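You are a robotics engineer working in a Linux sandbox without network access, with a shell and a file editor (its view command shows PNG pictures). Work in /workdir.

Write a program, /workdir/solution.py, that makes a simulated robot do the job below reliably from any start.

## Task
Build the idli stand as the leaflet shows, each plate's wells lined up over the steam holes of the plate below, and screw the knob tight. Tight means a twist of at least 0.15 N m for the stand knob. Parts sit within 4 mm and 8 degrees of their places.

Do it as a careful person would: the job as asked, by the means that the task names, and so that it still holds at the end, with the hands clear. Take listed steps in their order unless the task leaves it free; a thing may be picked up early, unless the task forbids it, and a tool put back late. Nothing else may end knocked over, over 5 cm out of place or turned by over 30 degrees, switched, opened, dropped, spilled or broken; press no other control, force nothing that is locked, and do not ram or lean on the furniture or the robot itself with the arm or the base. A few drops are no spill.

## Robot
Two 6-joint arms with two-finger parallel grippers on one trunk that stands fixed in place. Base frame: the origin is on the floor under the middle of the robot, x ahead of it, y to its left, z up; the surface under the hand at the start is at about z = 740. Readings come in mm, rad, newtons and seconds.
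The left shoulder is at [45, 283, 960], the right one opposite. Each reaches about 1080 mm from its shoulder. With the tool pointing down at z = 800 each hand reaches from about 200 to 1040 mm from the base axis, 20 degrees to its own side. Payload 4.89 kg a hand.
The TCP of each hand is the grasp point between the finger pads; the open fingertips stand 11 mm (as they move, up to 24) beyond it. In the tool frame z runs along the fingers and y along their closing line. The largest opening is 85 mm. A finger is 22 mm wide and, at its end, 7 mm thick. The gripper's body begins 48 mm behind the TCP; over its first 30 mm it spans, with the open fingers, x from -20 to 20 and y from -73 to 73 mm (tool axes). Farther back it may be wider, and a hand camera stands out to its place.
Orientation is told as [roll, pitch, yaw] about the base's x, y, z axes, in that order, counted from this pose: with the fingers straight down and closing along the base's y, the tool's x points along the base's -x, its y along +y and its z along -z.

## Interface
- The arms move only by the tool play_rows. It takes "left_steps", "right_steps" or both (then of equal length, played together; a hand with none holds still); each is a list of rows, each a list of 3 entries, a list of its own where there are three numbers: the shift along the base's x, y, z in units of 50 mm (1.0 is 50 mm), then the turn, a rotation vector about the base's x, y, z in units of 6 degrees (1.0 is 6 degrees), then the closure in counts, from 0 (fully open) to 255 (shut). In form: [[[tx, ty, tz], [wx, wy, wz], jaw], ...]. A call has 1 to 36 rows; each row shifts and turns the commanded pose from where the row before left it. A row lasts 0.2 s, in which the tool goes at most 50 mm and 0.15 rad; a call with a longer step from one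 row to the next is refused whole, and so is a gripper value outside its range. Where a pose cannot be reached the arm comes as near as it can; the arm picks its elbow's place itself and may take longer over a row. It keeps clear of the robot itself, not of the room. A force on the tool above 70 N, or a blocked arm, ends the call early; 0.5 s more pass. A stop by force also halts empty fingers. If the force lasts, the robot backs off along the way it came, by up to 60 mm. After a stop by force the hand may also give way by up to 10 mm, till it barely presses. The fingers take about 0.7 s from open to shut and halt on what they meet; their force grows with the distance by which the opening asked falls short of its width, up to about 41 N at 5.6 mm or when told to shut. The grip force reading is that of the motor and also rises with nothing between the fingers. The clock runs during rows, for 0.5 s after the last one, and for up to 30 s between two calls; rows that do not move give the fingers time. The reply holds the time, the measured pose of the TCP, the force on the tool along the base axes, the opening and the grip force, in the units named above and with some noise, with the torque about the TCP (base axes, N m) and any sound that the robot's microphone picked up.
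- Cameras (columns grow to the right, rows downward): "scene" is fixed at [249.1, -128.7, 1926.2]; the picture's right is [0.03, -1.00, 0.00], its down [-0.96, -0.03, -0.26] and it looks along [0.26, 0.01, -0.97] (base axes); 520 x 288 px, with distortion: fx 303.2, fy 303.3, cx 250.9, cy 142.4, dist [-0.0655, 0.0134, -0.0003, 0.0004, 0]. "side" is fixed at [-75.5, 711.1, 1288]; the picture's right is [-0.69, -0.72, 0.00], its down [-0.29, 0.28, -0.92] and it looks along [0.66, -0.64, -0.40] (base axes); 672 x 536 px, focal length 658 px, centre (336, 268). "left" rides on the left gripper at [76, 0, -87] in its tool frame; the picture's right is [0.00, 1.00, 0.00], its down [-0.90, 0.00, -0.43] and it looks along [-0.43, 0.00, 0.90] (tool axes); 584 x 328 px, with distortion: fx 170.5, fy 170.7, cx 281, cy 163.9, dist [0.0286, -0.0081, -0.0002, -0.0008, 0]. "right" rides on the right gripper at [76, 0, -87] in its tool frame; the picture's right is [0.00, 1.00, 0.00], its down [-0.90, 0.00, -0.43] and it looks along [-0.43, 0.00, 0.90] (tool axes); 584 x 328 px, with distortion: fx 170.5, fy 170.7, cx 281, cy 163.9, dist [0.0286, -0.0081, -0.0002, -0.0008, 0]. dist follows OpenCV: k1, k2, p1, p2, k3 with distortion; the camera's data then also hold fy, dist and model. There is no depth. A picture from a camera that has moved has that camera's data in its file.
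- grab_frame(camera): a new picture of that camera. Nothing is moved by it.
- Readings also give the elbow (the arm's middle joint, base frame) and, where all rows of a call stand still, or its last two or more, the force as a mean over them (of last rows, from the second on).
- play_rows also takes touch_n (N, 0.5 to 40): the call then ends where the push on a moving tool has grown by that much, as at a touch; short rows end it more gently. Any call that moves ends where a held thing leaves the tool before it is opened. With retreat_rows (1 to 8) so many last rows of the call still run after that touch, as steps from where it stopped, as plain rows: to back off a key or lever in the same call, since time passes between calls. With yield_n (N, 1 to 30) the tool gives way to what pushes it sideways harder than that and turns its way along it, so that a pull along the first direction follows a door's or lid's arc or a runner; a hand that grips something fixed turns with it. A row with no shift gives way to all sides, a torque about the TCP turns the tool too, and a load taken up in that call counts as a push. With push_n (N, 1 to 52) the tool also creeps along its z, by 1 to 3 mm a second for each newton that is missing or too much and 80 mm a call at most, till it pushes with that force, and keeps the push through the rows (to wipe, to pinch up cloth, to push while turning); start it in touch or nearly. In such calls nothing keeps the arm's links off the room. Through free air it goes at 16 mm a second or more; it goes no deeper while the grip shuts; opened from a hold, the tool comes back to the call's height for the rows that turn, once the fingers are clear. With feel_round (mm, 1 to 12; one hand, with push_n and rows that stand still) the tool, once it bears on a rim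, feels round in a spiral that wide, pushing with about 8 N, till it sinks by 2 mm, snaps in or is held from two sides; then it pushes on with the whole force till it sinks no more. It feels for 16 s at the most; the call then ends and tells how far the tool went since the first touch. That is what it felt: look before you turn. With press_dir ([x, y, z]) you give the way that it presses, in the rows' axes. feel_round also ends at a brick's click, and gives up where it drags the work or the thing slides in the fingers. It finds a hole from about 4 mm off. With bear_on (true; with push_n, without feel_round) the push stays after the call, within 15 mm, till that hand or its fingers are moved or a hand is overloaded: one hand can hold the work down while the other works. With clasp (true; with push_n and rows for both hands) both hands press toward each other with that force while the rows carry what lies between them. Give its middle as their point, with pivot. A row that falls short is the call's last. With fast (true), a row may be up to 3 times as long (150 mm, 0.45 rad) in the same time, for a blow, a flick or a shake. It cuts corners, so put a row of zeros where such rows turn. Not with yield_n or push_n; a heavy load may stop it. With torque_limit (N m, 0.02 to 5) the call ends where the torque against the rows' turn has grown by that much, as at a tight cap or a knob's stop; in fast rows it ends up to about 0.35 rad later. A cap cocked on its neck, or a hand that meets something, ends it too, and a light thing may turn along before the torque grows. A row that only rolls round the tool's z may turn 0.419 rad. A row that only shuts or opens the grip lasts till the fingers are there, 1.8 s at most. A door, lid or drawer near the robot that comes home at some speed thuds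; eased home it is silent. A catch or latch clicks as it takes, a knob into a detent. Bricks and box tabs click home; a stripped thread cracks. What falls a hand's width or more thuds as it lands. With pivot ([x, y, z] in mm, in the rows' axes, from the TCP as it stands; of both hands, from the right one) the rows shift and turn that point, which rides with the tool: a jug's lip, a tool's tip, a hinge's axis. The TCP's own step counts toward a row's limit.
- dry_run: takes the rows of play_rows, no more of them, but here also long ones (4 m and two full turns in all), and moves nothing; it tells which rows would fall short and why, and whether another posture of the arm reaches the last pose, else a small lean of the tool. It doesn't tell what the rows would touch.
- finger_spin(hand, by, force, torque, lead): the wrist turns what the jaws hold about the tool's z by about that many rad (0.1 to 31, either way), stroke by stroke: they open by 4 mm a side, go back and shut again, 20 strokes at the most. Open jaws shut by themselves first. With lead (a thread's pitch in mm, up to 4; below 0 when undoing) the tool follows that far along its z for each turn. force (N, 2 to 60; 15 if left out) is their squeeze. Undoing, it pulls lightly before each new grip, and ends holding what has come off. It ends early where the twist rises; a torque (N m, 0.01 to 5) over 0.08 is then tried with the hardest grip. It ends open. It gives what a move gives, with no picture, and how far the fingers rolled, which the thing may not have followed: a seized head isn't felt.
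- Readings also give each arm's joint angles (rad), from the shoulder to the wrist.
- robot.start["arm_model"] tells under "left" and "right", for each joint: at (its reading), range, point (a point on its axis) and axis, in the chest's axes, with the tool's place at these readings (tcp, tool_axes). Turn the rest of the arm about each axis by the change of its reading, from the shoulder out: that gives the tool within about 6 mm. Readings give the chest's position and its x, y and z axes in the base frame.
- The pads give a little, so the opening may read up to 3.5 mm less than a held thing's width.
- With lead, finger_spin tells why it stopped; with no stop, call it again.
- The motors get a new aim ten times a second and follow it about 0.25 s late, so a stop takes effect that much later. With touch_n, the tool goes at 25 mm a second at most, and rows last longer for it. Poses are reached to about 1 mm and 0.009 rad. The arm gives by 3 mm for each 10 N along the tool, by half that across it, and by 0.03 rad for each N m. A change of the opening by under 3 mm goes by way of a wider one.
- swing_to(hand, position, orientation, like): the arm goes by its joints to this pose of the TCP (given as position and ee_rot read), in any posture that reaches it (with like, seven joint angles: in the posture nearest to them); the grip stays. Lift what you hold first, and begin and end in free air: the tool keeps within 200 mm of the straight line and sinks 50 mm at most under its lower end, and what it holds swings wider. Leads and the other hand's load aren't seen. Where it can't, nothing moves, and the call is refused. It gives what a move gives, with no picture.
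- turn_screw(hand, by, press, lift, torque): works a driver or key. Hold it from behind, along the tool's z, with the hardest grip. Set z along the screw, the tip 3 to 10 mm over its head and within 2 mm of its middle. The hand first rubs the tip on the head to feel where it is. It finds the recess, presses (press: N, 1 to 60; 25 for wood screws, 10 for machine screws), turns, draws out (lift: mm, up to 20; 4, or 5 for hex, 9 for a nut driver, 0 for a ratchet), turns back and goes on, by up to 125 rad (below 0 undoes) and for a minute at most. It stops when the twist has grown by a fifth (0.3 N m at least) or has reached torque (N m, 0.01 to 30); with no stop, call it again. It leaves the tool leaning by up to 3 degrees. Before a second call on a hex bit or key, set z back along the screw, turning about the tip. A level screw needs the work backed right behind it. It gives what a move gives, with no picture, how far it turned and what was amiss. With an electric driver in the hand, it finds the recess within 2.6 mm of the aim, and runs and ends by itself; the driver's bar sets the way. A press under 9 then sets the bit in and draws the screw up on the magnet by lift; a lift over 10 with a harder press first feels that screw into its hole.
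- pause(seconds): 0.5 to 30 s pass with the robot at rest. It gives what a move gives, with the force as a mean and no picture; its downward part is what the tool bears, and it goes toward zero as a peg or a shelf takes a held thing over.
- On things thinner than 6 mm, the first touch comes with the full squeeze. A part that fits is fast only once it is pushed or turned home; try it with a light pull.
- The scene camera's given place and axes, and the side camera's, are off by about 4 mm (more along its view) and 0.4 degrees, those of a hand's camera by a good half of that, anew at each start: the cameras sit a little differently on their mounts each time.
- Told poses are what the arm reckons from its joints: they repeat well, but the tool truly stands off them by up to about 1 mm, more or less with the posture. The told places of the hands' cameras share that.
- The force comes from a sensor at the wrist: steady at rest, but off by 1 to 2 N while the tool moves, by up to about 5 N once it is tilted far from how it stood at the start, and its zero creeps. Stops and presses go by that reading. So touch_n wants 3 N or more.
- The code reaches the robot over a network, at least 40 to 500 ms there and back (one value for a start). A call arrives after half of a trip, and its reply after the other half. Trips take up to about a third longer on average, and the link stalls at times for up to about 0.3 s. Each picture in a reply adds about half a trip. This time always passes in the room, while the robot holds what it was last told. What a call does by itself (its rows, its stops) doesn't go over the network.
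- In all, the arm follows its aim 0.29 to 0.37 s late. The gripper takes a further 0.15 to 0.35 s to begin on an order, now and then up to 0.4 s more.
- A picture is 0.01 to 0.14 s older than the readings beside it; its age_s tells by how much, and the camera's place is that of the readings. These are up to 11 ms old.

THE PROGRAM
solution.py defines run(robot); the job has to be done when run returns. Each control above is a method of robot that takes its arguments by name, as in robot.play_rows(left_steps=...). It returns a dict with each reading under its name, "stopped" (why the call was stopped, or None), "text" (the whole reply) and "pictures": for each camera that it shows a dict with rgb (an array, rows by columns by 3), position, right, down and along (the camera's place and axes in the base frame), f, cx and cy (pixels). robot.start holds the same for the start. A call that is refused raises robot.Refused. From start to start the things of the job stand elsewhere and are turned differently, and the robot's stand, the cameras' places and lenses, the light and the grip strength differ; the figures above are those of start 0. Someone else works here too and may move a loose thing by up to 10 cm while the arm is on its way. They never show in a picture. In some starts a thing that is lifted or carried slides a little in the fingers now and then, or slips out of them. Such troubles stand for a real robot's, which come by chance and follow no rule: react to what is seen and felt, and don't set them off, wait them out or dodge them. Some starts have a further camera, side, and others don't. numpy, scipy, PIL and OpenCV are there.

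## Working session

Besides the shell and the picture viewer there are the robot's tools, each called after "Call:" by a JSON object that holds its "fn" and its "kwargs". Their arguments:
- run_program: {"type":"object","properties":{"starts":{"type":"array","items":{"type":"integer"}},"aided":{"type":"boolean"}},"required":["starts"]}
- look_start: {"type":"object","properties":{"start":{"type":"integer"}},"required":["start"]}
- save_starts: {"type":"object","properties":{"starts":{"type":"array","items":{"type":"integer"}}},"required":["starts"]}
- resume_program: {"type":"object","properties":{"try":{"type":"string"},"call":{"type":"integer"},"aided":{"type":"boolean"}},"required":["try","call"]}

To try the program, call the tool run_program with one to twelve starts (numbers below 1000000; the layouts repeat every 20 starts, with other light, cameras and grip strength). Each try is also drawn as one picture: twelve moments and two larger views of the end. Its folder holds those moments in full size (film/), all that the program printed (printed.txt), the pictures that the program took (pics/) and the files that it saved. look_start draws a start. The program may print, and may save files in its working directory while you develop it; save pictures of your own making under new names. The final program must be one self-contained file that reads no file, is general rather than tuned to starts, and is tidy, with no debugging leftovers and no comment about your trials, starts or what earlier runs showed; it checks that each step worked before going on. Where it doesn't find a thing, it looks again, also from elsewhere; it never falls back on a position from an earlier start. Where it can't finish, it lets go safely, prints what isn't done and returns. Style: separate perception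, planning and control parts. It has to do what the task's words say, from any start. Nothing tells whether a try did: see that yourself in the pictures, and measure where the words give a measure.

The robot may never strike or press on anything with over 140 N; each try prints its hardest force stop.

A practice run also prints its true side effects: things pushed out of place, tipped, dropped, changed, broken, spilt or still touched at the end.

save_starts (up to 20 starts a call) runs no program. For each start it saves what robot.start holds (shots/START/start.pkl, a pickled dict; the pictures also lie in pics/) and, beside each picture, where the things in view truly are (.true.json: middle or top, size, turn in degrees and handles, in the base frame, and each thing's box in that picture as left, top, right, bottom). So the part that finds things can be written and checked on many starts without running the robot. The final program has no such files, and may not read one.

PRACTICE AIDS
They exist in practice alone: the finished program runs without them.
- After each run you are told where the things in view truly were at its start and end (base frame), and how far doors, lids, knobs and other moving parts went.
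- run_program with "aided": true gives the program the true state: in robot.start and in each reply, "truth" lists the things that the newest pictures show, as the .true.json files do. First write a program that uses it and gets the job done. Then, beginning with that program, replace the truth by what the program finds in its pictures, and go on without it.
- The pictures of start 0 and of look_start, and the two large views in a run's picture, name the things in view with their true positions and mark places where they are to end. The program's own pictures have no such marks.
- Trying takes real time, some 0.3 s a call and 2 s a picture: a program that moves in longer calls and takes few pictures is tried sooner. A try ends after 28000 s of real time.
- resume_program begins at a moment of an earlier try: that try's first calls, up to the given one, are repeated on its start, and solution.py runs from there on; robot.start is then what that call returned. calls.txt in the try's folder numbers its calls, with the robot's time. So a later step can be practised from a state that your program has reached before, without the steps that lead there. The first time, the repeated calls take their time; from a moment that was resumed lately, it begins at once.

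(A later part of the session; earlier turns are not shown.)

```bash
cd /workdir && cat src/0_head.py src/4_job.py
```

```text
"""Builds the idli stand: spacer, plate, spacer, plate, spacer, plate, knob, and screws the knob tight.

Lengths are in mm, angles in rad, all in the base frame unless said otherwise. The file has five parts:
the things' dimensions, perception, planning, control, and the job itself.
"""
from contextlib import suppress
from copy import copy
from dataclasses import dataclass, field
from itertools import combinations, islice, permutations

import cv2
import numpy as np
from scipy import ndimage
from scipy.cluster.hierarchy import fclusterdata
from scipy.optimize import least_squares, minimize
from scipy.spatial.transform import Rotation

# ======================================================================================================
# The things of the job
# ======================================================================================================

UP = np.array([0.0, 0.0, 1.0])
QUARTER = np.pi / 2
TABLE_GUESS = 740.0


@dataclass(frozen=True)
class Kind:
    """A kind of part. Heights count from the table when the part stands on it."""
    name: str
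    radius: float
    height: float
    mouth: float        # where its bore begins
    grip_back: float    # the TCP holds it from this far behind its axis ...
    grip_height: float  # ... and at this height
    widths: tuple       # least and greatest opening while it is held


SPACER = Kind('spacer', 9.0, 20.0, 0.0, 9.0, 32.0, (16.0, 19.5))
PLATE = Kind('plate', 92.0, 28.0, 8.0, 5.5, 45.5, (18.0, 21.5))
KNOB = Kind('knob', 15.5, 27.0, 0.0, 8.0, 33.0, (26.0, 32.5))
FOOT = Kind('foot', 78.0, 8.0, 0.0, 9.0, 48.0, (2.0, 8.0))

BUILD_ORDER = (SPACER, PLATE, SPACER, PLATE, SPACER, PLATE, KNOB)
ROD_TOP = 142.0
RING_INNER, RING_TOP, SPOKE_HALF_WIDTH = 66.0, 4.0, 7.5
SHEET_TOP, RIM_TOP = 17.4, 22.0
WELL_RADIUS, WELL_FLOOR = 33.0, 2.0
HUB = np.array([0.0, 0.0, PLATE.mouth])
KNOB_HEAD_BOTTOM, KNOB_HEAD_TOP, KNOB_HEAD_RADIUS = 12.0, 26.5, 14.5
KNOB_LOBE, KNOB_ACROSS_FLATS = np.pi / 4, 28.7
KNOB_FREE_FALL = 8.5      # the knob goes this far down the rod before its thread takes
LEAFLET_WIDTH, LEAFLET_HEIGHT, LEAFLET_LEAN = 420.0, 265.0, np.radians(26)


def unit(angle):
    """The level unit vector at this angle from the base's x."""
    angle = np.asarray(angle, float)
    return np.stack([np.cos(angle), np.sin(angle), np.zeros_like(angle)], -1)


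def turn(vector):
    """The matrix of a rotation vector."""
    return Rotation.from_rotvec(vector).as_matrix()


def wrap(angle, period=2 * np.pi):
    return (angle + period / 2) % period - period / 2


def gap(a, b):
    """The level distance between points."""
    return np.linalg.norm(np.asarray(a)[..., :2] - np.asarray(b)[..., :2], axis=-1)


# The wells and the steam holes in a plate's own frame.
WELLS = 50 * unit(QUARTER * np.arange(4))
HOLES = np.array([radius * unit(QUARTER * (cluster + 0.5) + np.radians(side)) + SHEET_TOP * UP
                  for cluster in range(4)
                  for radius, side in ((58, 0), (68, -4), (68, 4), (78, -7), (78, 0), (78, 7))])


@dataclass(frozen=True, eq=False)
class Pose:
    position: np.ndarray
    axes: np.ndarray = field(default_factory=lambda: np.eye(3))

    @staticmethod
    def level(position, yaw=0.0):
        return Pose(np.array(position, float), turn(yaw * UP))

    @property
    def yaw(self):
        return np.arctan2(self.axes[1, 0], self.axes[0, 0])

    @property
    def tilt(self):
        return np.arccos(np.clip(self.axes[2, 2], -1, 1))

    def __matmul__(self, other):
        return Pose(self.place(other.position), self.axes @ other.axes)

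    def place(self, points):
        return np.asarray(points) @ self.axes.T + self.position

    def inverse(self):
        return Pose(-self.axes.T @ self.position, self.axes.T)

    def shifted(self, by):
        return Pose(self.position + by, self.axes)

    def at_height(self, z):
        return self.shifted((z - self.position[2]) * UP)

    def nudged(self, change):
        """Shifted and turned along its own axes by six numbers."""
        return self @ Pose(np.asarray(change[:3], float), turn(change[3:]))


def rest_height(kind, axes):
    """How high the middle of a part is when it rests on the table, on an end or on its side."""
    if abs(axes[2, 2]) > 0.5:
        return kind.height / 2
    return KNOB_HEAD_RADIUS if kind is KNOB else kind.radius


@dataclass(eq=False)
class Part:
    """A part and where it is: the pose of the middle of its underside."""
    kind: Kind
    pose: Pose
    perched: bool = False     # it rests on another thing
    checked: bool = True      # it is known which way up it is

    @staticmethod
    def resting(kind, spot, axes):
        """A part that rests on the table with its middle over this spot."""
        return Part(kind, Pose(spot + rest_height(kind, axes) * UP - kind.height / 2 * axes[:, 2], axes))

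    @property
    def position(self):
        return self.pose.position

    @property
    def middle(self):
        return self.pose.place(self.kind.height / 2 * UP)

    @property
    def upright(self):
        return self.pose.tilt < 0.05 and not self.perched


# ======================================================================================================
# The job
# ======================================================================================================

TIGHT_ENOUGH, TIGHT_AIM = 0.24, 0.32     # N m
MOST_ASKEW = np.radians(2.5)             # a plate that comes onto the rod further off than this is turned again
SURELY_THERE, MAYBE_THERE = 0.40, 0.28   # how well the pictures bear out a small part on a plate or the foot
MOST_STEPS, MOST_SETBACKS, MOST_VAIN_SEARCHES = 200, 30, 2


class Unfinished(Exception):
    """The job can't be taken any further."""


@dataclass
class Load:
    """A part in a hand."""
    part: Part
    hold: Pose      # the part's pose in the tool frame
    havens: list    # tool poses at which it can be set down after a setback


class Builder:
    def __init__(self, robot):
        self.arms = {side: Arm(robot, side) for side in SIDES}
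        self.arm = self.arms['right']     # the arm at work; the other one rests
        self.world = World()
        self.load = None
        self.plan = None                  # the transfer under way
        self.uncalibrated = list(SIDES)
        self.surveyed = False             # whether the table has been looked over for what is lacking ...
        self.searched = False             # ... and the wells and the foot too
        self.tidy = False                 # whether nothing has to be moved before the next part is fitted
        self.stand_seen_by = None         # the arm whose camera measured the stand last
        self.askew = 0.0                  # how far the top plate is turned from its place, where that is too far
        self.left_on_rod = None           # 'seated' or 'maybe' until the part that left the hand there is checked
        self.lost_at = np.zeros(3)        # where a part was last before it went missing
        self.misses = []                  # where parts were thought to be, and weren't
        self.failed_plans = []
        self.setbacks = self.vain_searches = 0
        self.tight = False

    # ---- Getting about -------------------------------------------------------------------------------

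    def raised(self, tool):
        return tool.at_height(self.world.table_z + TRAVEL_HEIGHT)

    def rise(self):
        above = self.raised(self.arm.aim)
        if self.arm.aim.position[2] < above.position[2] - 1:
            self.arm.move(above, pace=30)

    def travel(self, goal):
        self.rise()
        plate = self.load.hold if self.load and self.load.part.kind is PLATE else None
        routes = plan_routes(self.world, self.arm.side, self.arm.aim, goal, plate)
        route = next(filter(self.arm.would_reach, routes), None)
        if route is None:
            raise Setback(f'no free way for the {self.arm.side} arm')
        self.arm.run(route)

    def rest(self):
        self.travel(resting_pose(self.arm.side, self.world.table_z))

    def use(self, side):
        if side != self.arm.side:
            self.rest()
            self.arm = self.arms[side]

    def look_from(self, tool):
        self.travel(tool)
        return self.arm.look()

    def look_round(self, spot, count):
        """Pictures of a spot from several sides, taken by the arm that gets round it best."""
        views = {side: viewing_poses(self.world, side, self.world.on_table(spot), count) for side in SIDES}
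        self.use(max(SIDES, key=lambda side: spread(views[side]) + 60 * (side == self.arm.side)))
        easy = easy_heading(self.arm.side, spot)
        return [self.look_from(tool)
                for tool in sorted(views[self.arm.side], key=lambda tool: wrap(attitude(tool)[2] - easy))]

    # ---- Finding the parts ---------------------------------------------------------------------------

    def survey(self):
        """Finds the table, the leaflet and the parts that lie about."""
        world, pictures, known = self.world, [], list(self.world.loose)
        for again in (False, True):
            for side in sorted(SIDES, key=lambda side: side != self.arm.side):
                self.use(side)
                pictures += [self.look_from(tool) for tool in survey_poses(side, world.table_z, again)]
            if self.uncalibrated:
                world.bounds, world.leaflet = map_room(pictures, world.table_z)
            if not world.stack:
                feet = self.sight(pictures, FOOT, 600)
                world.stand = Part(FOOT, Pose.level(feet[0])) if feet else world.stand
            world.loose = [part for part in world.loose if part.perched]
            self.take_note(PLATE, self.sight(pictures, PLATE, 600), known)
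            if world.stand and not self.uncalibrated:
                for spot in (self.lost_at, *(support.position for support in world.supports())):
                    if world.missing(PLATE):
                        self.note_plates(spot)
            self.note_small_parts(pictures, 600, known=known)
            if not world.lacking() or any(part.perched for part in world.loose):
                break
        self.surveyed, self.tidy = True, False

    def take_note(self, kind, spots, known):
        """Adds the parts at these spots to the loose ones, as far as they are lacking and not yet noted."""
        world = self.world
        for spot in spots:
            noted = any(gap(spot, part.middle) < max(20, 0.6 * kind.radius)
                        for part in world.loose if (part.kind is PLATE) == (kind is PLATE))
            if world.missing(kind) and not noted and self.misses_at(spot) < 2:
                unmoved = (part for part in known if part.kind is kind and gap(spot, part.middle) < 12)
                world.loose.append(next(unmoved, Part(kind, Pose.level(spot), checked=not self.setbacks)))

    def misses_at(self, spot):
        return sum(gap(spot, miss) < 15 for miss in self.misses)

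    def note_small_parts(self, pictures, reach, centre=None, known=()):
        """Takes note of the lacking spacers and knob that the pictures show on the table."""
        pictures = [self.masked(picture) for picture in pictures]
        for fallen in (False, True):
            for kind in (KNOB, SPACER):
                if self.world.missing(kind):
                    self.take_note(kind, self.sight(pictures, kind, reach, fallen, centre), known)

    def note_plates(self, spot):
        """Looks round a spot and takes note of the lacking plates there, however they lie."""
        world = self.world
        pictures = [picture.without(world.leaflet_bodies()) for picture in self.look_round(spot, 4)]
        for pose in find_plates(pictures, world.on_table(spot)):
            others = [world.stand, *(part for part in world.loose if part.kind is PLATE)]
            if world.missing(PLATE) and all(gap(pose.position, other.position) > 40 for other in others):
                flat = pose.tilt < 0.03 and abs(pose.position[2] - world.table_z) < 3
                world.loose.append(Part(PLATE, Pose.level(world.on_table(pose.position), pose.yaw)) if flat else
                                   Part(PLATE, pose, perched=True))

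    def search_supports(self):
        """Looks for a lacking spacer or knob on the stand and the loose plates, and close beside them."""
        world, found = self.world, []
        for support in sorted(world.supports(), key=lambda part: gap(part.position, self.lost_at)):
            pictures = self.look_round(support.position, 4)
            self.note_small_parts(pictures, support.kind.radius + 70, support.position)
            pose = next(filter(None, (measure(picture, support.kind, support.position) for picture in pictures)), None)
            rod = world.stand.pose.place(drum(5, support.position[2] - world.table_z, ROD_TOP + 2))
            for kind in world.lacking() if pose else ():
                found += find_perched([picture.without([rod]) for picture in pictures], Part(support.kind, pose), kind)
            score, part = max(((score - 0.04 * self.misses_at(part.middle), part) for score, part in found
                               if world.missing(part.kind)), key=lambda entry: entry[0], default=(0, None))
            if not world.lacking() or score > SURELY_THERE:
                break
        if score > MAYBE_THERE:
            world.loose.append(part)
        self.searched, self.tidy = score <= MAYBE_THERE, False

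    def not_found(self, kind):
        """Has everything looked over afresh, unless that has been in vain before."""
        self.vain_searches, self.misses = self.vain_searches + 1, []
        raise (Setback if self.vain_searches < MOST_VAIN_SEARCHES else Unfinished)(f'a {kind.name} is not to be found')

    def masked(self, picture):
        """A picture with the plates, the stand and the leaflet ruled out."""
        return picture.without(self.world.large_bodies())

    def sight(self, pictures, kind, reach, fallen=False, centre=None):
        """Where the pictures show parts of a kind, the stand's own parts aside."""
        world, sightings = self.world, []
        for picture in pictures:
            middle = picture.tool.position + (100, 0, 0) if centre is None else centre
            sightings += [sighting for sighting in sight_parts(picture, kind, world.on_table(middle), reach, fallen)
                          if world.has_on_table(sighting.position) and not self.is_stand(picture, sighting)]
        return merge_sightings(sightings)

    def is_stand(self, picture, sighting):
        stand = self.world.stand
        if stand is None or sighting.kind is FOOT:
            return False
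        if sighting.kind is PLATE:
            return gap(sighting.position, stand.position) < 150
        return hidden_by_rod(picture, sighting, stand.position)

    def refresh(self, picture, centre):
        """Takes note of loose parts near a point that are no longer where they were."""
        for kind in (PLATE, SPACER, KNOB):
< truncated lines 338-545 >
...    arm.move(backed_off(arm.aim), pace=20)
        self.rise()

    def set_down(self, tool):
        """Takes the load to where the tool has this pose, feels for the table and lets go."""
        arm, load = self.arm, self.load
        kind = load.part.kind
        if kind is FOOT:
            arm.move(arm.aim.shifted(10 * UP), tool.shifted(10 * UP), pace=10)
        else:
            self.travel(self.raised(tool))
            arm.move(tool.shifted(30 * UP), pace=30)
        arm.lower(tool.position[2] - 6, pace=4)
        part = load.part
        part.pose, part.perched, part.checked = tool @ load.hold, False, False
        if kind is FOOT:
            part.pose = Pose.level(self.world.on_table(part.position), part.pose.yaw)
        else:
            self.world.loose.append(part)
        self.let_go()

    def relocate(self, part, plans):
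        """Moves a thing on the table by the best of some transfers."""
        world, kind = self.world, part.kind
        plan = self.choose(plans, kind)
        standing = part.upright and kind in (PLATE, FOOT)
        grip = self.locate(part, plan.pick) if standing else plan.pick
        part.checked, self.stand_seen_by = False, None
        self.pick(part, grip, check=standing and not (kind is FOOT and world.stack))
        self.load.havens.append(plan.put)
        if kind is PLATE:
            self.arm.move(self.arm.aim.shifted(way_out(world, part)), pace=10)
        self.set_down(plan.put)
        self.surveyed = self.searched = False

    def make_room(self):
        """Moves one thing that has fallen, is in the way or can't be fetched from where it is."""
        for part, plans in clearing_moves(self.world):
            if plans and part.upright and part.kind in (SPACER, KNOB):
                self.inspect(part)
                plans = plan_rearranging(self.world, part)
            if plans:
                print(f"{'moving' if part.upright else 'picking up'} a {part.kind.name} before going on")
                return self.relocate(part, plans)
        self.tidy = True

    # ---- Building ------------------------------------------------------------------------------------

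    def fit_next(self):
        """Brings the next part of the leaflet's order onto the rod."""
        world = self.world
        level = len(world.stack)
        kind, seat = BUILD_ORDER[level], world.seat(level)
        parts = [part for part in world.loose if part.kind is kind]
        if not parts:
            self.not_found(kind)
        part = min(parts, key=lambda part: (not (part.upright and plan_fitting(world, part, seat, (part,))),
                                            gap(part.middle, seat.position)))
        plan = self.choose(plan_fitting(world, part, seat, (part,)) if part.upright else [], kind)
        if kind is PLATE:
            if self.stand_seen_by != plan.side:
                self.look_at_stand(self.raised(plan.put))
                if self.askew:
                    return
            self.locate(part, plan.pick)
            plans = plan_fitting(world, part, world.seat(level), (part,))
            plan = self.choose([other for other in plans if other.side == plan.side], kind)
        self.pick(part, self.locate(part, plan.pick))
        over = self.raised(plan.put)
        self.travel(beside(world, plan.side, over, self.arm.aim, self.load.hold) if kind is PLATE else over)
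        self.check_before_threading()
        self.thread(plan.put)

    def check_before_threading(self):
        """Looks where the stand is, and whether a plate still sits in the fingers as it did."""
        world, load = self.world, self.load
        picture = self.arm.look()
        if load.part.kind is not PLATE:
            return self.find_stand(picture)
        hold = self.held_plate(picture)
        slide = hold and load.hold.inverse() @ hold
        if not hold or np.linalg.norm(slide.place(HUB) - HUB) > 3 or slide.tilt > 0.06:
            raise Setback('the plate has slid in the fingers')
        if np.linalg.norm(slide.place(HUB) - HUB) > 1.8 or abs(slide.yaw) > 0.03:
            load.hold = hold
        picture.hide((picture.tool @ hold).place(ring(PLATE.radius + 2, RIM_TOP)))
        level = world.top_plate_level()
        kind, expected = (FOOT, world.stand.pose) if level is None else (PLATE, world.seat(level))
        pose, fitting, seen = measure_outline(picture, kind, expected, (5, 3, 2))
        if seen > 0.1 and (fitting < 0.3 or gap(pose.position, expected.position) > 7):
            self.stand_seen_by = None
            raise Setback('the stand is not where it was')

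    def seated_tool(self, near, level):
        """The tool pose, close to this one, at which the load sits on a level's seat."""
        seat, hold = self.world.seat(level), self.load.hold
        yaw = (near @ hold).yaw
        if self.load.part.kind is PLATE:
            yaw += wrap(seat.yaw - yaw, QUARTER)
        return Pose.level(seat.position, yaw) @ hold.inverse()

    def thread(self, near):
        """Lowers the load over the rod until it rests on its seat, and lets go."""
        world, arm, kind = self.world, self.arm, self.load.part.kind
        tool = self.seated_tool(near, len(world.stack))
        seat_z = tool.position[2]
        entry_z = seat_z + world.table_z + ROD_TOP - world.seat(len(world.stack)).position[2] - kind.mouth
        inside_z = entry_z - (5.5 if kind is KNOB else 10)
        arm.move(self.raised(tool), tool.at_height(entry_z + 12), pace=25)
        arm.trim()
        arm.lower(max(entry_z - 14, seat_z - 5), touch=3, pace=2.5)
        if inside_z < arm.height < entry_z + 10:
            arm.feel_for_hole()
        if arm.height > inside_z:
            raise Setback(f'the {kind.name} did not find the rod')
        if arm.height > seat_z + 1.5 and not arm.lower(seat_z - 8, touch=4, pace=5):
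            raise Setback(f'the {kind.name} met no seat')
        if arm.height > seat_z + 15:
            raise Setback(f'the {kind.name} stuck on the rod')
        self.left_on_rod = 'seated'
        self.let_go()

    def check_seat(self):
        """Makes sure that the part which left the hand at the rod sits on its seat."""
        world = self.world
        level = len(world.stack)
        kind, seat = BUILD_ORDER[level], world.seat(level)
        if kind is PLATE:
            views = [self.arm.aim] + viewing_poses(world, self.arm.side, world.stand.position, 2)
            there = next(filter(None, (plate_on_seat(self.look_from(tool), seat) for tool in views)), None)
        else:
            self.look_at_stand(self.arm.aim if self.left_on_rod == 'seated' else None)
            unmoved = gap(seat.position, world.stand.position) < 6
            there = self.left_on_rod == 'seated' and unmoved or self.feel_seat(kind)
        self.left_on_rod = None
        if there:
            world.stack.append(kind)
            print(f'{kind.name} fitted, part {level + 1} of {len(BUILD_ORDER)}')
        if there and kind is PLATE:
            self.note_stand(there, MOST_ASKEW)
        if not there or kind is PLATE:
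            self.lost_at, self.surveyed, self.searched = seat.position, False, False

    def feel_seat(self, kind):
        """Whether the fingers find a part of this kind on the next seat."""
        world = self.world
        seat, there = world.seat(len(world.stack)), False
        for _, heading in grip_options(world, self.arm.side, kind, seat.position, (world.stand,))[:1]:
            grip = grip_pose(kind, seat.position, heading)
            self.approach(kind, grip)
            with suppress(Setback):
                there = self.grasp(kind, grip)
            self.let_go()
        return there

    def turn_plate(self):
        """Lifts the top plate just off its seat, turns it till its wells line up and sets it down again."""
        world = self.world
        level = world.top_plate_level()
        plate = Part(PLATE, world.seat(level).nudged([0, 0, 0, 0, 0, self.askew]))
        plans = plan_turning(world, plate, -self.askew)
        plan = self.choose([plan for plan in plans if plan.side == self.arm.side] or plans, PLATE)
        if self.stand_seen_by != plan.side:
            return self.look_at_stand(self.raised(plan.pick))
        print(f'turning the top plate, which is {abs(np.degrees(self.askew)):.0f} degrees off')
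        arm, self.stand_seen_by = self.arm, None
        self.pick(plate, plan.pick, check=False)
        tool, self.load = self.seated_tool(plan.put, level), None
        axis = arm.aim.inverse() @ Pose.level(plate.position)
        angle = wrap(attitude(tool)[2] - attitude(arm.aim)[2])
        arm.move(*[Pose.level(plate.position + 4 * UP, step) @ axis.inverse() for step in np.linspace(0, angle, 7)])
        arm.lower(tool.position[2] - 6, pace=2.5)
        self.let_go()

    # ---- Screwing the knob down ----------------------------------------------------------------------

    def tighten(self):
        """Screws the knob down stroke by stroke, pressing on it so that the stand can't turn along."""
        world = self.world
        side = screwing_side(world)
        if side is None:
            raise Unfinished('the knob is out of reach')
        self.use(side)
        arm = self.arm
        arm.jaw = JAW_READY
        self.look_at_stand()
        tool = tool_pose(world.stand.position + KNOB_GRIP_HEIGHT * UP, easy_heading(side, world.stand.position), 0)
        self.travel(self.raised(tool))
        if arm.lower(tool.position[2], touch=4, pace=5):
            raise Setback('the fingers met the knob')
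        arm.roll(STROKE - arm.roll_position(), 0.41)
        turned, seated = 0.0, False
        while turned < 70:
            self.grip_knob()
            start = arm.roll_position()
            if seated and self.draw_tight():
                self.tight = True
                arm.set_jaw(JAW_READY)
                return self.rise()
            seated = self.turn_knob(briskly=turned < 26)
            turned += start - arm.roll_position()
            arm.set_jaw(JAW_READY)
            arm.aim = arm.tool
            arm.move(tool_pose([*arm.tool.position[:2], tool.position[2]], attitude(arm.tool)[2], 0))
            arm.roll((STROKE + 0.05 - arm.roll_position()) // KNOB_LOBE * KNOB_LOBE, 0.41)
        raise Unfinished('the knob turns without getting tight')

    def grip_knob(self):
        """Shuts the fingers on the knob so that each pad bears on two lobes; on a single one it would slip."""
        arm = self.arm
        for last in (False, False, True):
            arm.set_jaw(JAW_SHUT)
            if arm.opening < KNOB.radius:
                self.world.stack.pop()
            if not arm.holds(KNOB):
                raise Setback(f'the fingers closed to {arm.opening} mm, which is no knob')
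            if arm.opening < KNOB_ACROSS_FLATS + 0.8 or last:
                return
            arm.set_jaw(JAW_READY)
            arm.roll(-KNOB_LOBE / 2.5, 0.41)

    def turn_knob(self, briskly):
        """Turns the knob as far as the wrist goes; tells whether a rising twist ended that early."""
        arm = self.arm
        pace, push = (0.25, 8) if briskly else (0.08, 20)
        while arm.roll_position() > 0.3 - STROKE:
            if not arm.roll(max(-STROKE - arm.roll_position(), -35.9 * pace), pace, push_n=push, torque_limit=0.18):
                return True
        return False

    def draw_tight(self):
        """Turns the seated knob on in small steps; tells whether it then holds the twist."""
        arm = self.arm
        free, twists = arm.free_twist, []
        for _ in range(25):
            twists.append(arm.press(25, roll=-0.06) - free)
            twist = np.median(twists[-3:])
            if len(twists) >= 3 and twist > TIGHT_AIM:
                break
        print(f'twist on the knob: {twist:.2f} N m')
        return twist > TIGHT_ENOUGH

    # ---- The whole -----------------------------------------------------------------------------------

    def recover(self):
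        """Leaves the hand empty and raised after a setback."""
        world, arm, load = self.world, self.arm, self.load
        if load and not self.left_on_rod:
            kind = load.part.kind
            arm.set_jaw(arm.jaw)
            if arm.holds(kind, slack=6):
                load.havens.reverse()
                return self.set_down(load.havens[0])
            self.lost_at = (arm.tool @ load.hold).position
            if gap(self.lost_at, world.stand.position) < 60 and kind in BUILD_ORDER[len(world.stack):][:1]:
                self.left_on_rod = 'maybe'
        self.let_go()

    def step(self):
        """Does what is most pressing."""
        world = self.world
        unchecked = [part for part in world.loose if not part.checked]
        if self.left_on_rod:
            self.check_seat()
        elif world.lacking() and not self.surveyed:
            self.survey()
        elif world.stand is None:
            self.not_found(FOOT)
        elif self.uncalibrated:
            self.calibrate(self.uncalibrated.pop())
        elif unchecked:
            self.inspect(max(unchecked, key=lambda part: part.kind.radius))
        elif not self.tidy:
            self.make_room()
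        elif self.stand_seen_by is None and self.setbacks:
            self.look_at_stand()
        elif world.missing(PLATE):
            self.not_found(PLATE)
        elif world.lacking() and not self.searched:
            self.search_supports()
        elif self.askew and KNOB not in world.stack:
            self.turn_plate()
        elif len(world.stack) < len(BUILD_ORDER):
            self.fit_next()
        else:
            self.tighten()

    def build(self):
        upset = False
        for _ in range(MOST_STEPS):
            try:
                if upset:
                    self.recover()
                upset, self.plan = False, None
                self.step()
            except Setback as setback:
                print(f'setback: {setback}')
                self.failed_plans += [self.plan] if self.plan else []
                self.setbacks, upset = self.setbacks + 1, True
                self.surveyed, self.searched, self.tidy, self.stand_seen_by = False, False, False, None
            if self.tight:
                return
            if self.setbacks > MOST_SETBACKS:
                break
        raise Unfinished('too many setbacks')

    def withdraw(self):
        """Puts down what the hand may hold and takes the arm out of the way."""
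        for action in (self.recover, self.let_go, self.rest) if self.load else (self.let_go, self.rest):
            with suppress(Setback):
                action()


def run(robot):
    builder = Builder(robot)
    try:
        builder.build()
        print('the stand is built and its knob is tight')
    except Unfinished as reason:
        todo = [kind.name for kind in BUILD_ORDER[len(builder.world.stack):]]
        print(f"not done ({reason}): {'fitting ' + ', '.join(todo) + ' and ' if todo else ''}tightening the knob")
    builder.withdraw()
```

```bash
cd /workdir && sed -n 180,400p src/4_job.py
```

```text
        if sighting.kind is PLATE:
            return gap(sighting.position, stand.position) < 150
        return hidden_by_rod(picture, sighting, stand.position)

    def refresh(self, picture, centre):
        """Takes note of loose parts near a point that are no longer where they were."""
        for kind in (PLATE, SPACER, KNOB):
            parts = [part for part in self.world.loose if part.kind is kind]
            seen = self.sight([picture], kind, 220, centre=centre)
            near = max(12, kind.radius / 3)
            astray = [part for part in parts if part.upright and all(gap(part.middle, spot) > near for spot in seen)]
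            for spot in seen:
                if astray and not any(gap(part.middle, spot) < near for part in parts):
                    part = min(astray, key=lambda part: gap(part.middle, spot))
                    if gap(part.middle, spot) < 160:
                        part.pose = Pose.level(spot)
                        astray.remove(part)

    # ---- Looking closely -----------------------------------------------------------------------------

    def lose(self, part):
        self.world.loose = [other for other in self.world.loose if other is not part]
        self.lost_at = part.middle
        self.misses.append(part.middle)
        raise Setback(f'a {part.kind.name} is not where it was')

    def locate(self, part, grip):
        """Looks at an upright part from above a grip and notes exactly where it is. Gives the grip for that place."""
        for _ in range(3):
            before = part.position
            picture = self.look_from(self.raised(grip))
            if part is self.world.stand:
                self.find_stand(picture)
            else:
                self.refresh(picture, before)
                pose = measure(picture if part.kind is PLATE else self.masked(picture), part.kind, part.position)
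                if not pose:
                    self.lose(part)
                part.pose = pose
            grip = grip.shifted(part.position - before)
            if gap(part.position, before) < 25:
                return grip
            if not np.isfinite(descent_cost(self.world, self.arm.side, grip, (part,))):
                break
        raise Setback(f'a {part.kind.name} has been moved')

    def inspect(self, part):
        """Looks at a part from several sides and notes how it lies."""
        world = self.world
        spot = world.on_table(part.middle)
        self.tidy = False
        if part.kind is PLATE:
            world.loose.remove(part)
            lacking = world.missing(PLATE)
            self.note_plates(spot)
            if world.missing(PLATE) < lacking:
                return
        if part.kind is PLATE or part.perched:
            self.lose(part)
        pictures = [self.masked(picture) for picture in self.look_round(spot, 3)]
        seen = self.sight(pictures, part.kind, 30, True, spot)
        fit, found = fit_small_part(pictures, part.kind, min(seen, key=lambda other: gap(other, spot), default=spot))[0]
        if fit < 0.65:
            self.lose(part)
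        part.pose, part.checked = found.pose, True

    def find_stand(self, picture):
        """Notes where the stand is, from its foot or from its top plate."""
        world = self.world
        level = world.top_plate_level()
        self.stand_seen_by = None
        if level is None:
            feet = sight_parts(picture, FOOT, world.stand.position, 150)
            pose = feet and measure(picture, FOOT, max(feet, key=lambda sighting: sighting.score).position)
        else:
            pose = plate_on_seat(picture, world.seat(level))
        if not pose:
            raise Setback('the stand is not where it was')
        self.note_stand(pose, 2 * MOST_ASKEW)

    def note_stand(self, pose, leeway):
        """Takes the stand's pose from that of its foot or top plate. A plate turns more easily than the whole."""
        world = self.world
        level, stand = world.top_plate_level(), world.stand
        moved = gap(pose.position, stand.position) > 25
        turned = wrap(pose.yaw - (stand.pose if level is None else world.seat(level)).yaw, QUARTER)
        self.askew = turned if level is not None and not moved and abs(turned) > leeway else 0.0
        stand.pose = Pose.level(world.on_table(pose.position), stand.pose.yaw + turned - self.askew)
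        self.stand_seen_by = None if moved else self.arm.side

    def look_at_stand(self, first=None):
        """Measures the stand, from this tool pose and if need be from others; by the working arm if it can."""
        world = self.world
        if first is None and len(viewing_poses(world, self.arm.side, world.stand.position, 4)) < 4:
            self.use(screwing_side(world) or self.arm.side)
        for attempt in range(4):
            views = viewing_poses(world, self.arm.side, world.stand.position, 4)
            if first is None and not views:
                break
            with suppress(Setback):
                self.find_stand(self.look_from(first or views[attempt % len(views)]))
                if self.stand_seen_by == self.arm.side:
                    return
            first = None
        raise Setback('the stand cannot be made out')

    def calibrate(self, side):
        """Feels the table's height and learns from a plate's holes how this arm's camera sits."""
        world = self.world
        plates = [part for part in world.loose if part.kind is PLATE]
        plate = max(plates, key=lambda part: (len(calibration_poses(world, side, part)),
                                              -gap(part.position, (ARM_BASE + (550, 100, 0)) * MIRROR[side])),
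                    default=None)
        if plate is None or len(calibration_poses(world, side, plate)) < 3:
            return
        self.use(side)
        self.feel_table(plate.position)
        for _ in range(2):
            views, poses = [], []
            for tool in calibration_poses(world, side, plate):
                picture = self.look_from(tool)
                if not views:
                    self.refresh(picture, plate.position)
                found = measure_plate(picture, poses[0] if poses else plate.pose)
                if found:
                    poses.append(Pose.level(world.on_table(found[0].position), found[0].yaw))
                    views.append((picture, *found[1:]))
            if len(views) >= 3:
                mount, pose, error = calibrate(views, poses[0])
                if error < 0.6:
                    self.arm.mount, plate.pose = mount, pose.at_height(world.table_z)
                    return

    def feel_table(self, near):
        """Touches the bare table with the fingertips and takes its height from that."""
        world, arm = self.world, self.arm
        tools = (tool_pose(spot + (FINGERTIP + 15) * UP, easy_heading(arm.side, spot), 0)
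                 for spot in world.free_spots(near, 70))
        tool = next((tool for tool in tools if descent_cost(world, arm.side, tool, ()) < 1.2), None)
        if tool is None:
            return
        arm.jaw = JAW_SHUT
        self.travel(self.raised(tool))
        arm.move(tool)
        if arm.lower(tool.position[2] - 35, pace=2.5):
            world.table_z = arm.height - FINGERTIP
            for part in [world.stand, *world.loose]:
                part.pose = part.pose.at_height(world.table_z)
        arm.move(tool)
        arm.jaw = JAW_READY

    # ---- Picking up and setting down -----------------------------------------------------------------

    def choose(self, plans, kind):
        """The best of some transfers that the robot's own check allows. Its arm is then the one at work."""
        refusals = dict.fromkeys(SIDES, 0)
        for plan in sorted(plans, key=lambda plan: plan.cost + 1.5 * sum(map(plan.resembles, self.failed_plans))):
            if refusals[plan.side] < 8:
                self.use(plan.side)
                start, end = self.raised(plan.pick), self.raised(plan.put)
                there, across = (next(plan_routes(self.world, plan.side, *ends), None)
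                                 for ends in ((self.raised(self.arm.aim), start), (start, end)))
                if there and across and self.arm.would_reach(there, [plan.pick], [start], across, [plan.put]):
                    self.plan = plan
                    return plan
                refusals[plan.side] += 1
        self.rest()
        raise Setback(f'no arm can carry the {kind.name}')

    def approach(self, kind, grip):
        """Brings the open fingers to just over a grip."""
        self.arm.jaw = ready_jaw(kind)
        self.travel(self.raised(grip))
        self.arm.move(grip.shifted(30 * UP), pace=35)

    def grasp(self, kind, grip, slack=0.0, in_a_well=False):
        """Feels its way down to a grip and shuts the fingers; tells whether they hold such a part."""
        arm = self.arm
        for spare in (9, 4.5, None) if in_a_well else (None,):     # narrower fingers get deeper into a well
            if not arm.lower(grip.position[2], touch=4, pace=5):
                break
            if arm.height > grip.position[2] + (15 if in_a_well else 3):
                raise Setback(f'the fingers met something over the {kind.name}')
            arm.move(arm.aim.shifted(0.8 * UP))
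            if spare:
                arm.set_jaw(jaw_for(2 * kind.radius + spare))
        arm.set_jaw(JAW_SHUT)
        return arm.holds(kind, slack)

    def pick(self, part, grip, check=True):
        """Takes hold of a part that has just been looked at."""
        arm, kind = self.arm, part.kind
        self.approach(kind, grip)
        if check and not stands_at(arm.look(), part):
            raise Setback(f'the {kind.name} is no longer under the hand')
        if not self.grasp(kind, grip, 0 if check else 6 if part.perched else 4, part.perched and kind is not PLATE):
            raise Setback(f'the fingers closed to {arm.opening} mm, which is no {kind.name}')
        hold = arm.tool.inverse() @ part.pose
        self.load = Load(part, hold.shifted([0, -arm.tool.inverse().place(part.middle)[1], 0]), [arm.tool])
        if part in self.world.loose:
            self.world.loose.remove(part)
        if kind is PLATE:
            self.load.hold = self.held_plate(arm.look()) or self.load.hold

    def held_plate(self, picture):
        found = measure_plate(picture, picture.tool @ self.load.hold, reach=8, firmness=IN_THE_HAND)
        return found and picture.tool.inverse() @ found[0]

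    def let_go(self):
        """Opens the fingers and takes the hand away, back and up."""
        arm = self.arm
        arm.set_jaw(min(arm.jaw, ready_jaw(KNOB if arm.opening > 24 else SPACER)))
        self.load = None
        if arm.height < self.world.table_z + TRAVEL_HEIGHT - 10:
            arm.move(backed_off(arm.aim), pace=20)
        self.rise()

    def set_down(self, tool):
        """Takes the load to where the tool has this pose, feels for the table and lets go."""
        arm, load = self.arm, self.load
        kind = load.part.kind
```

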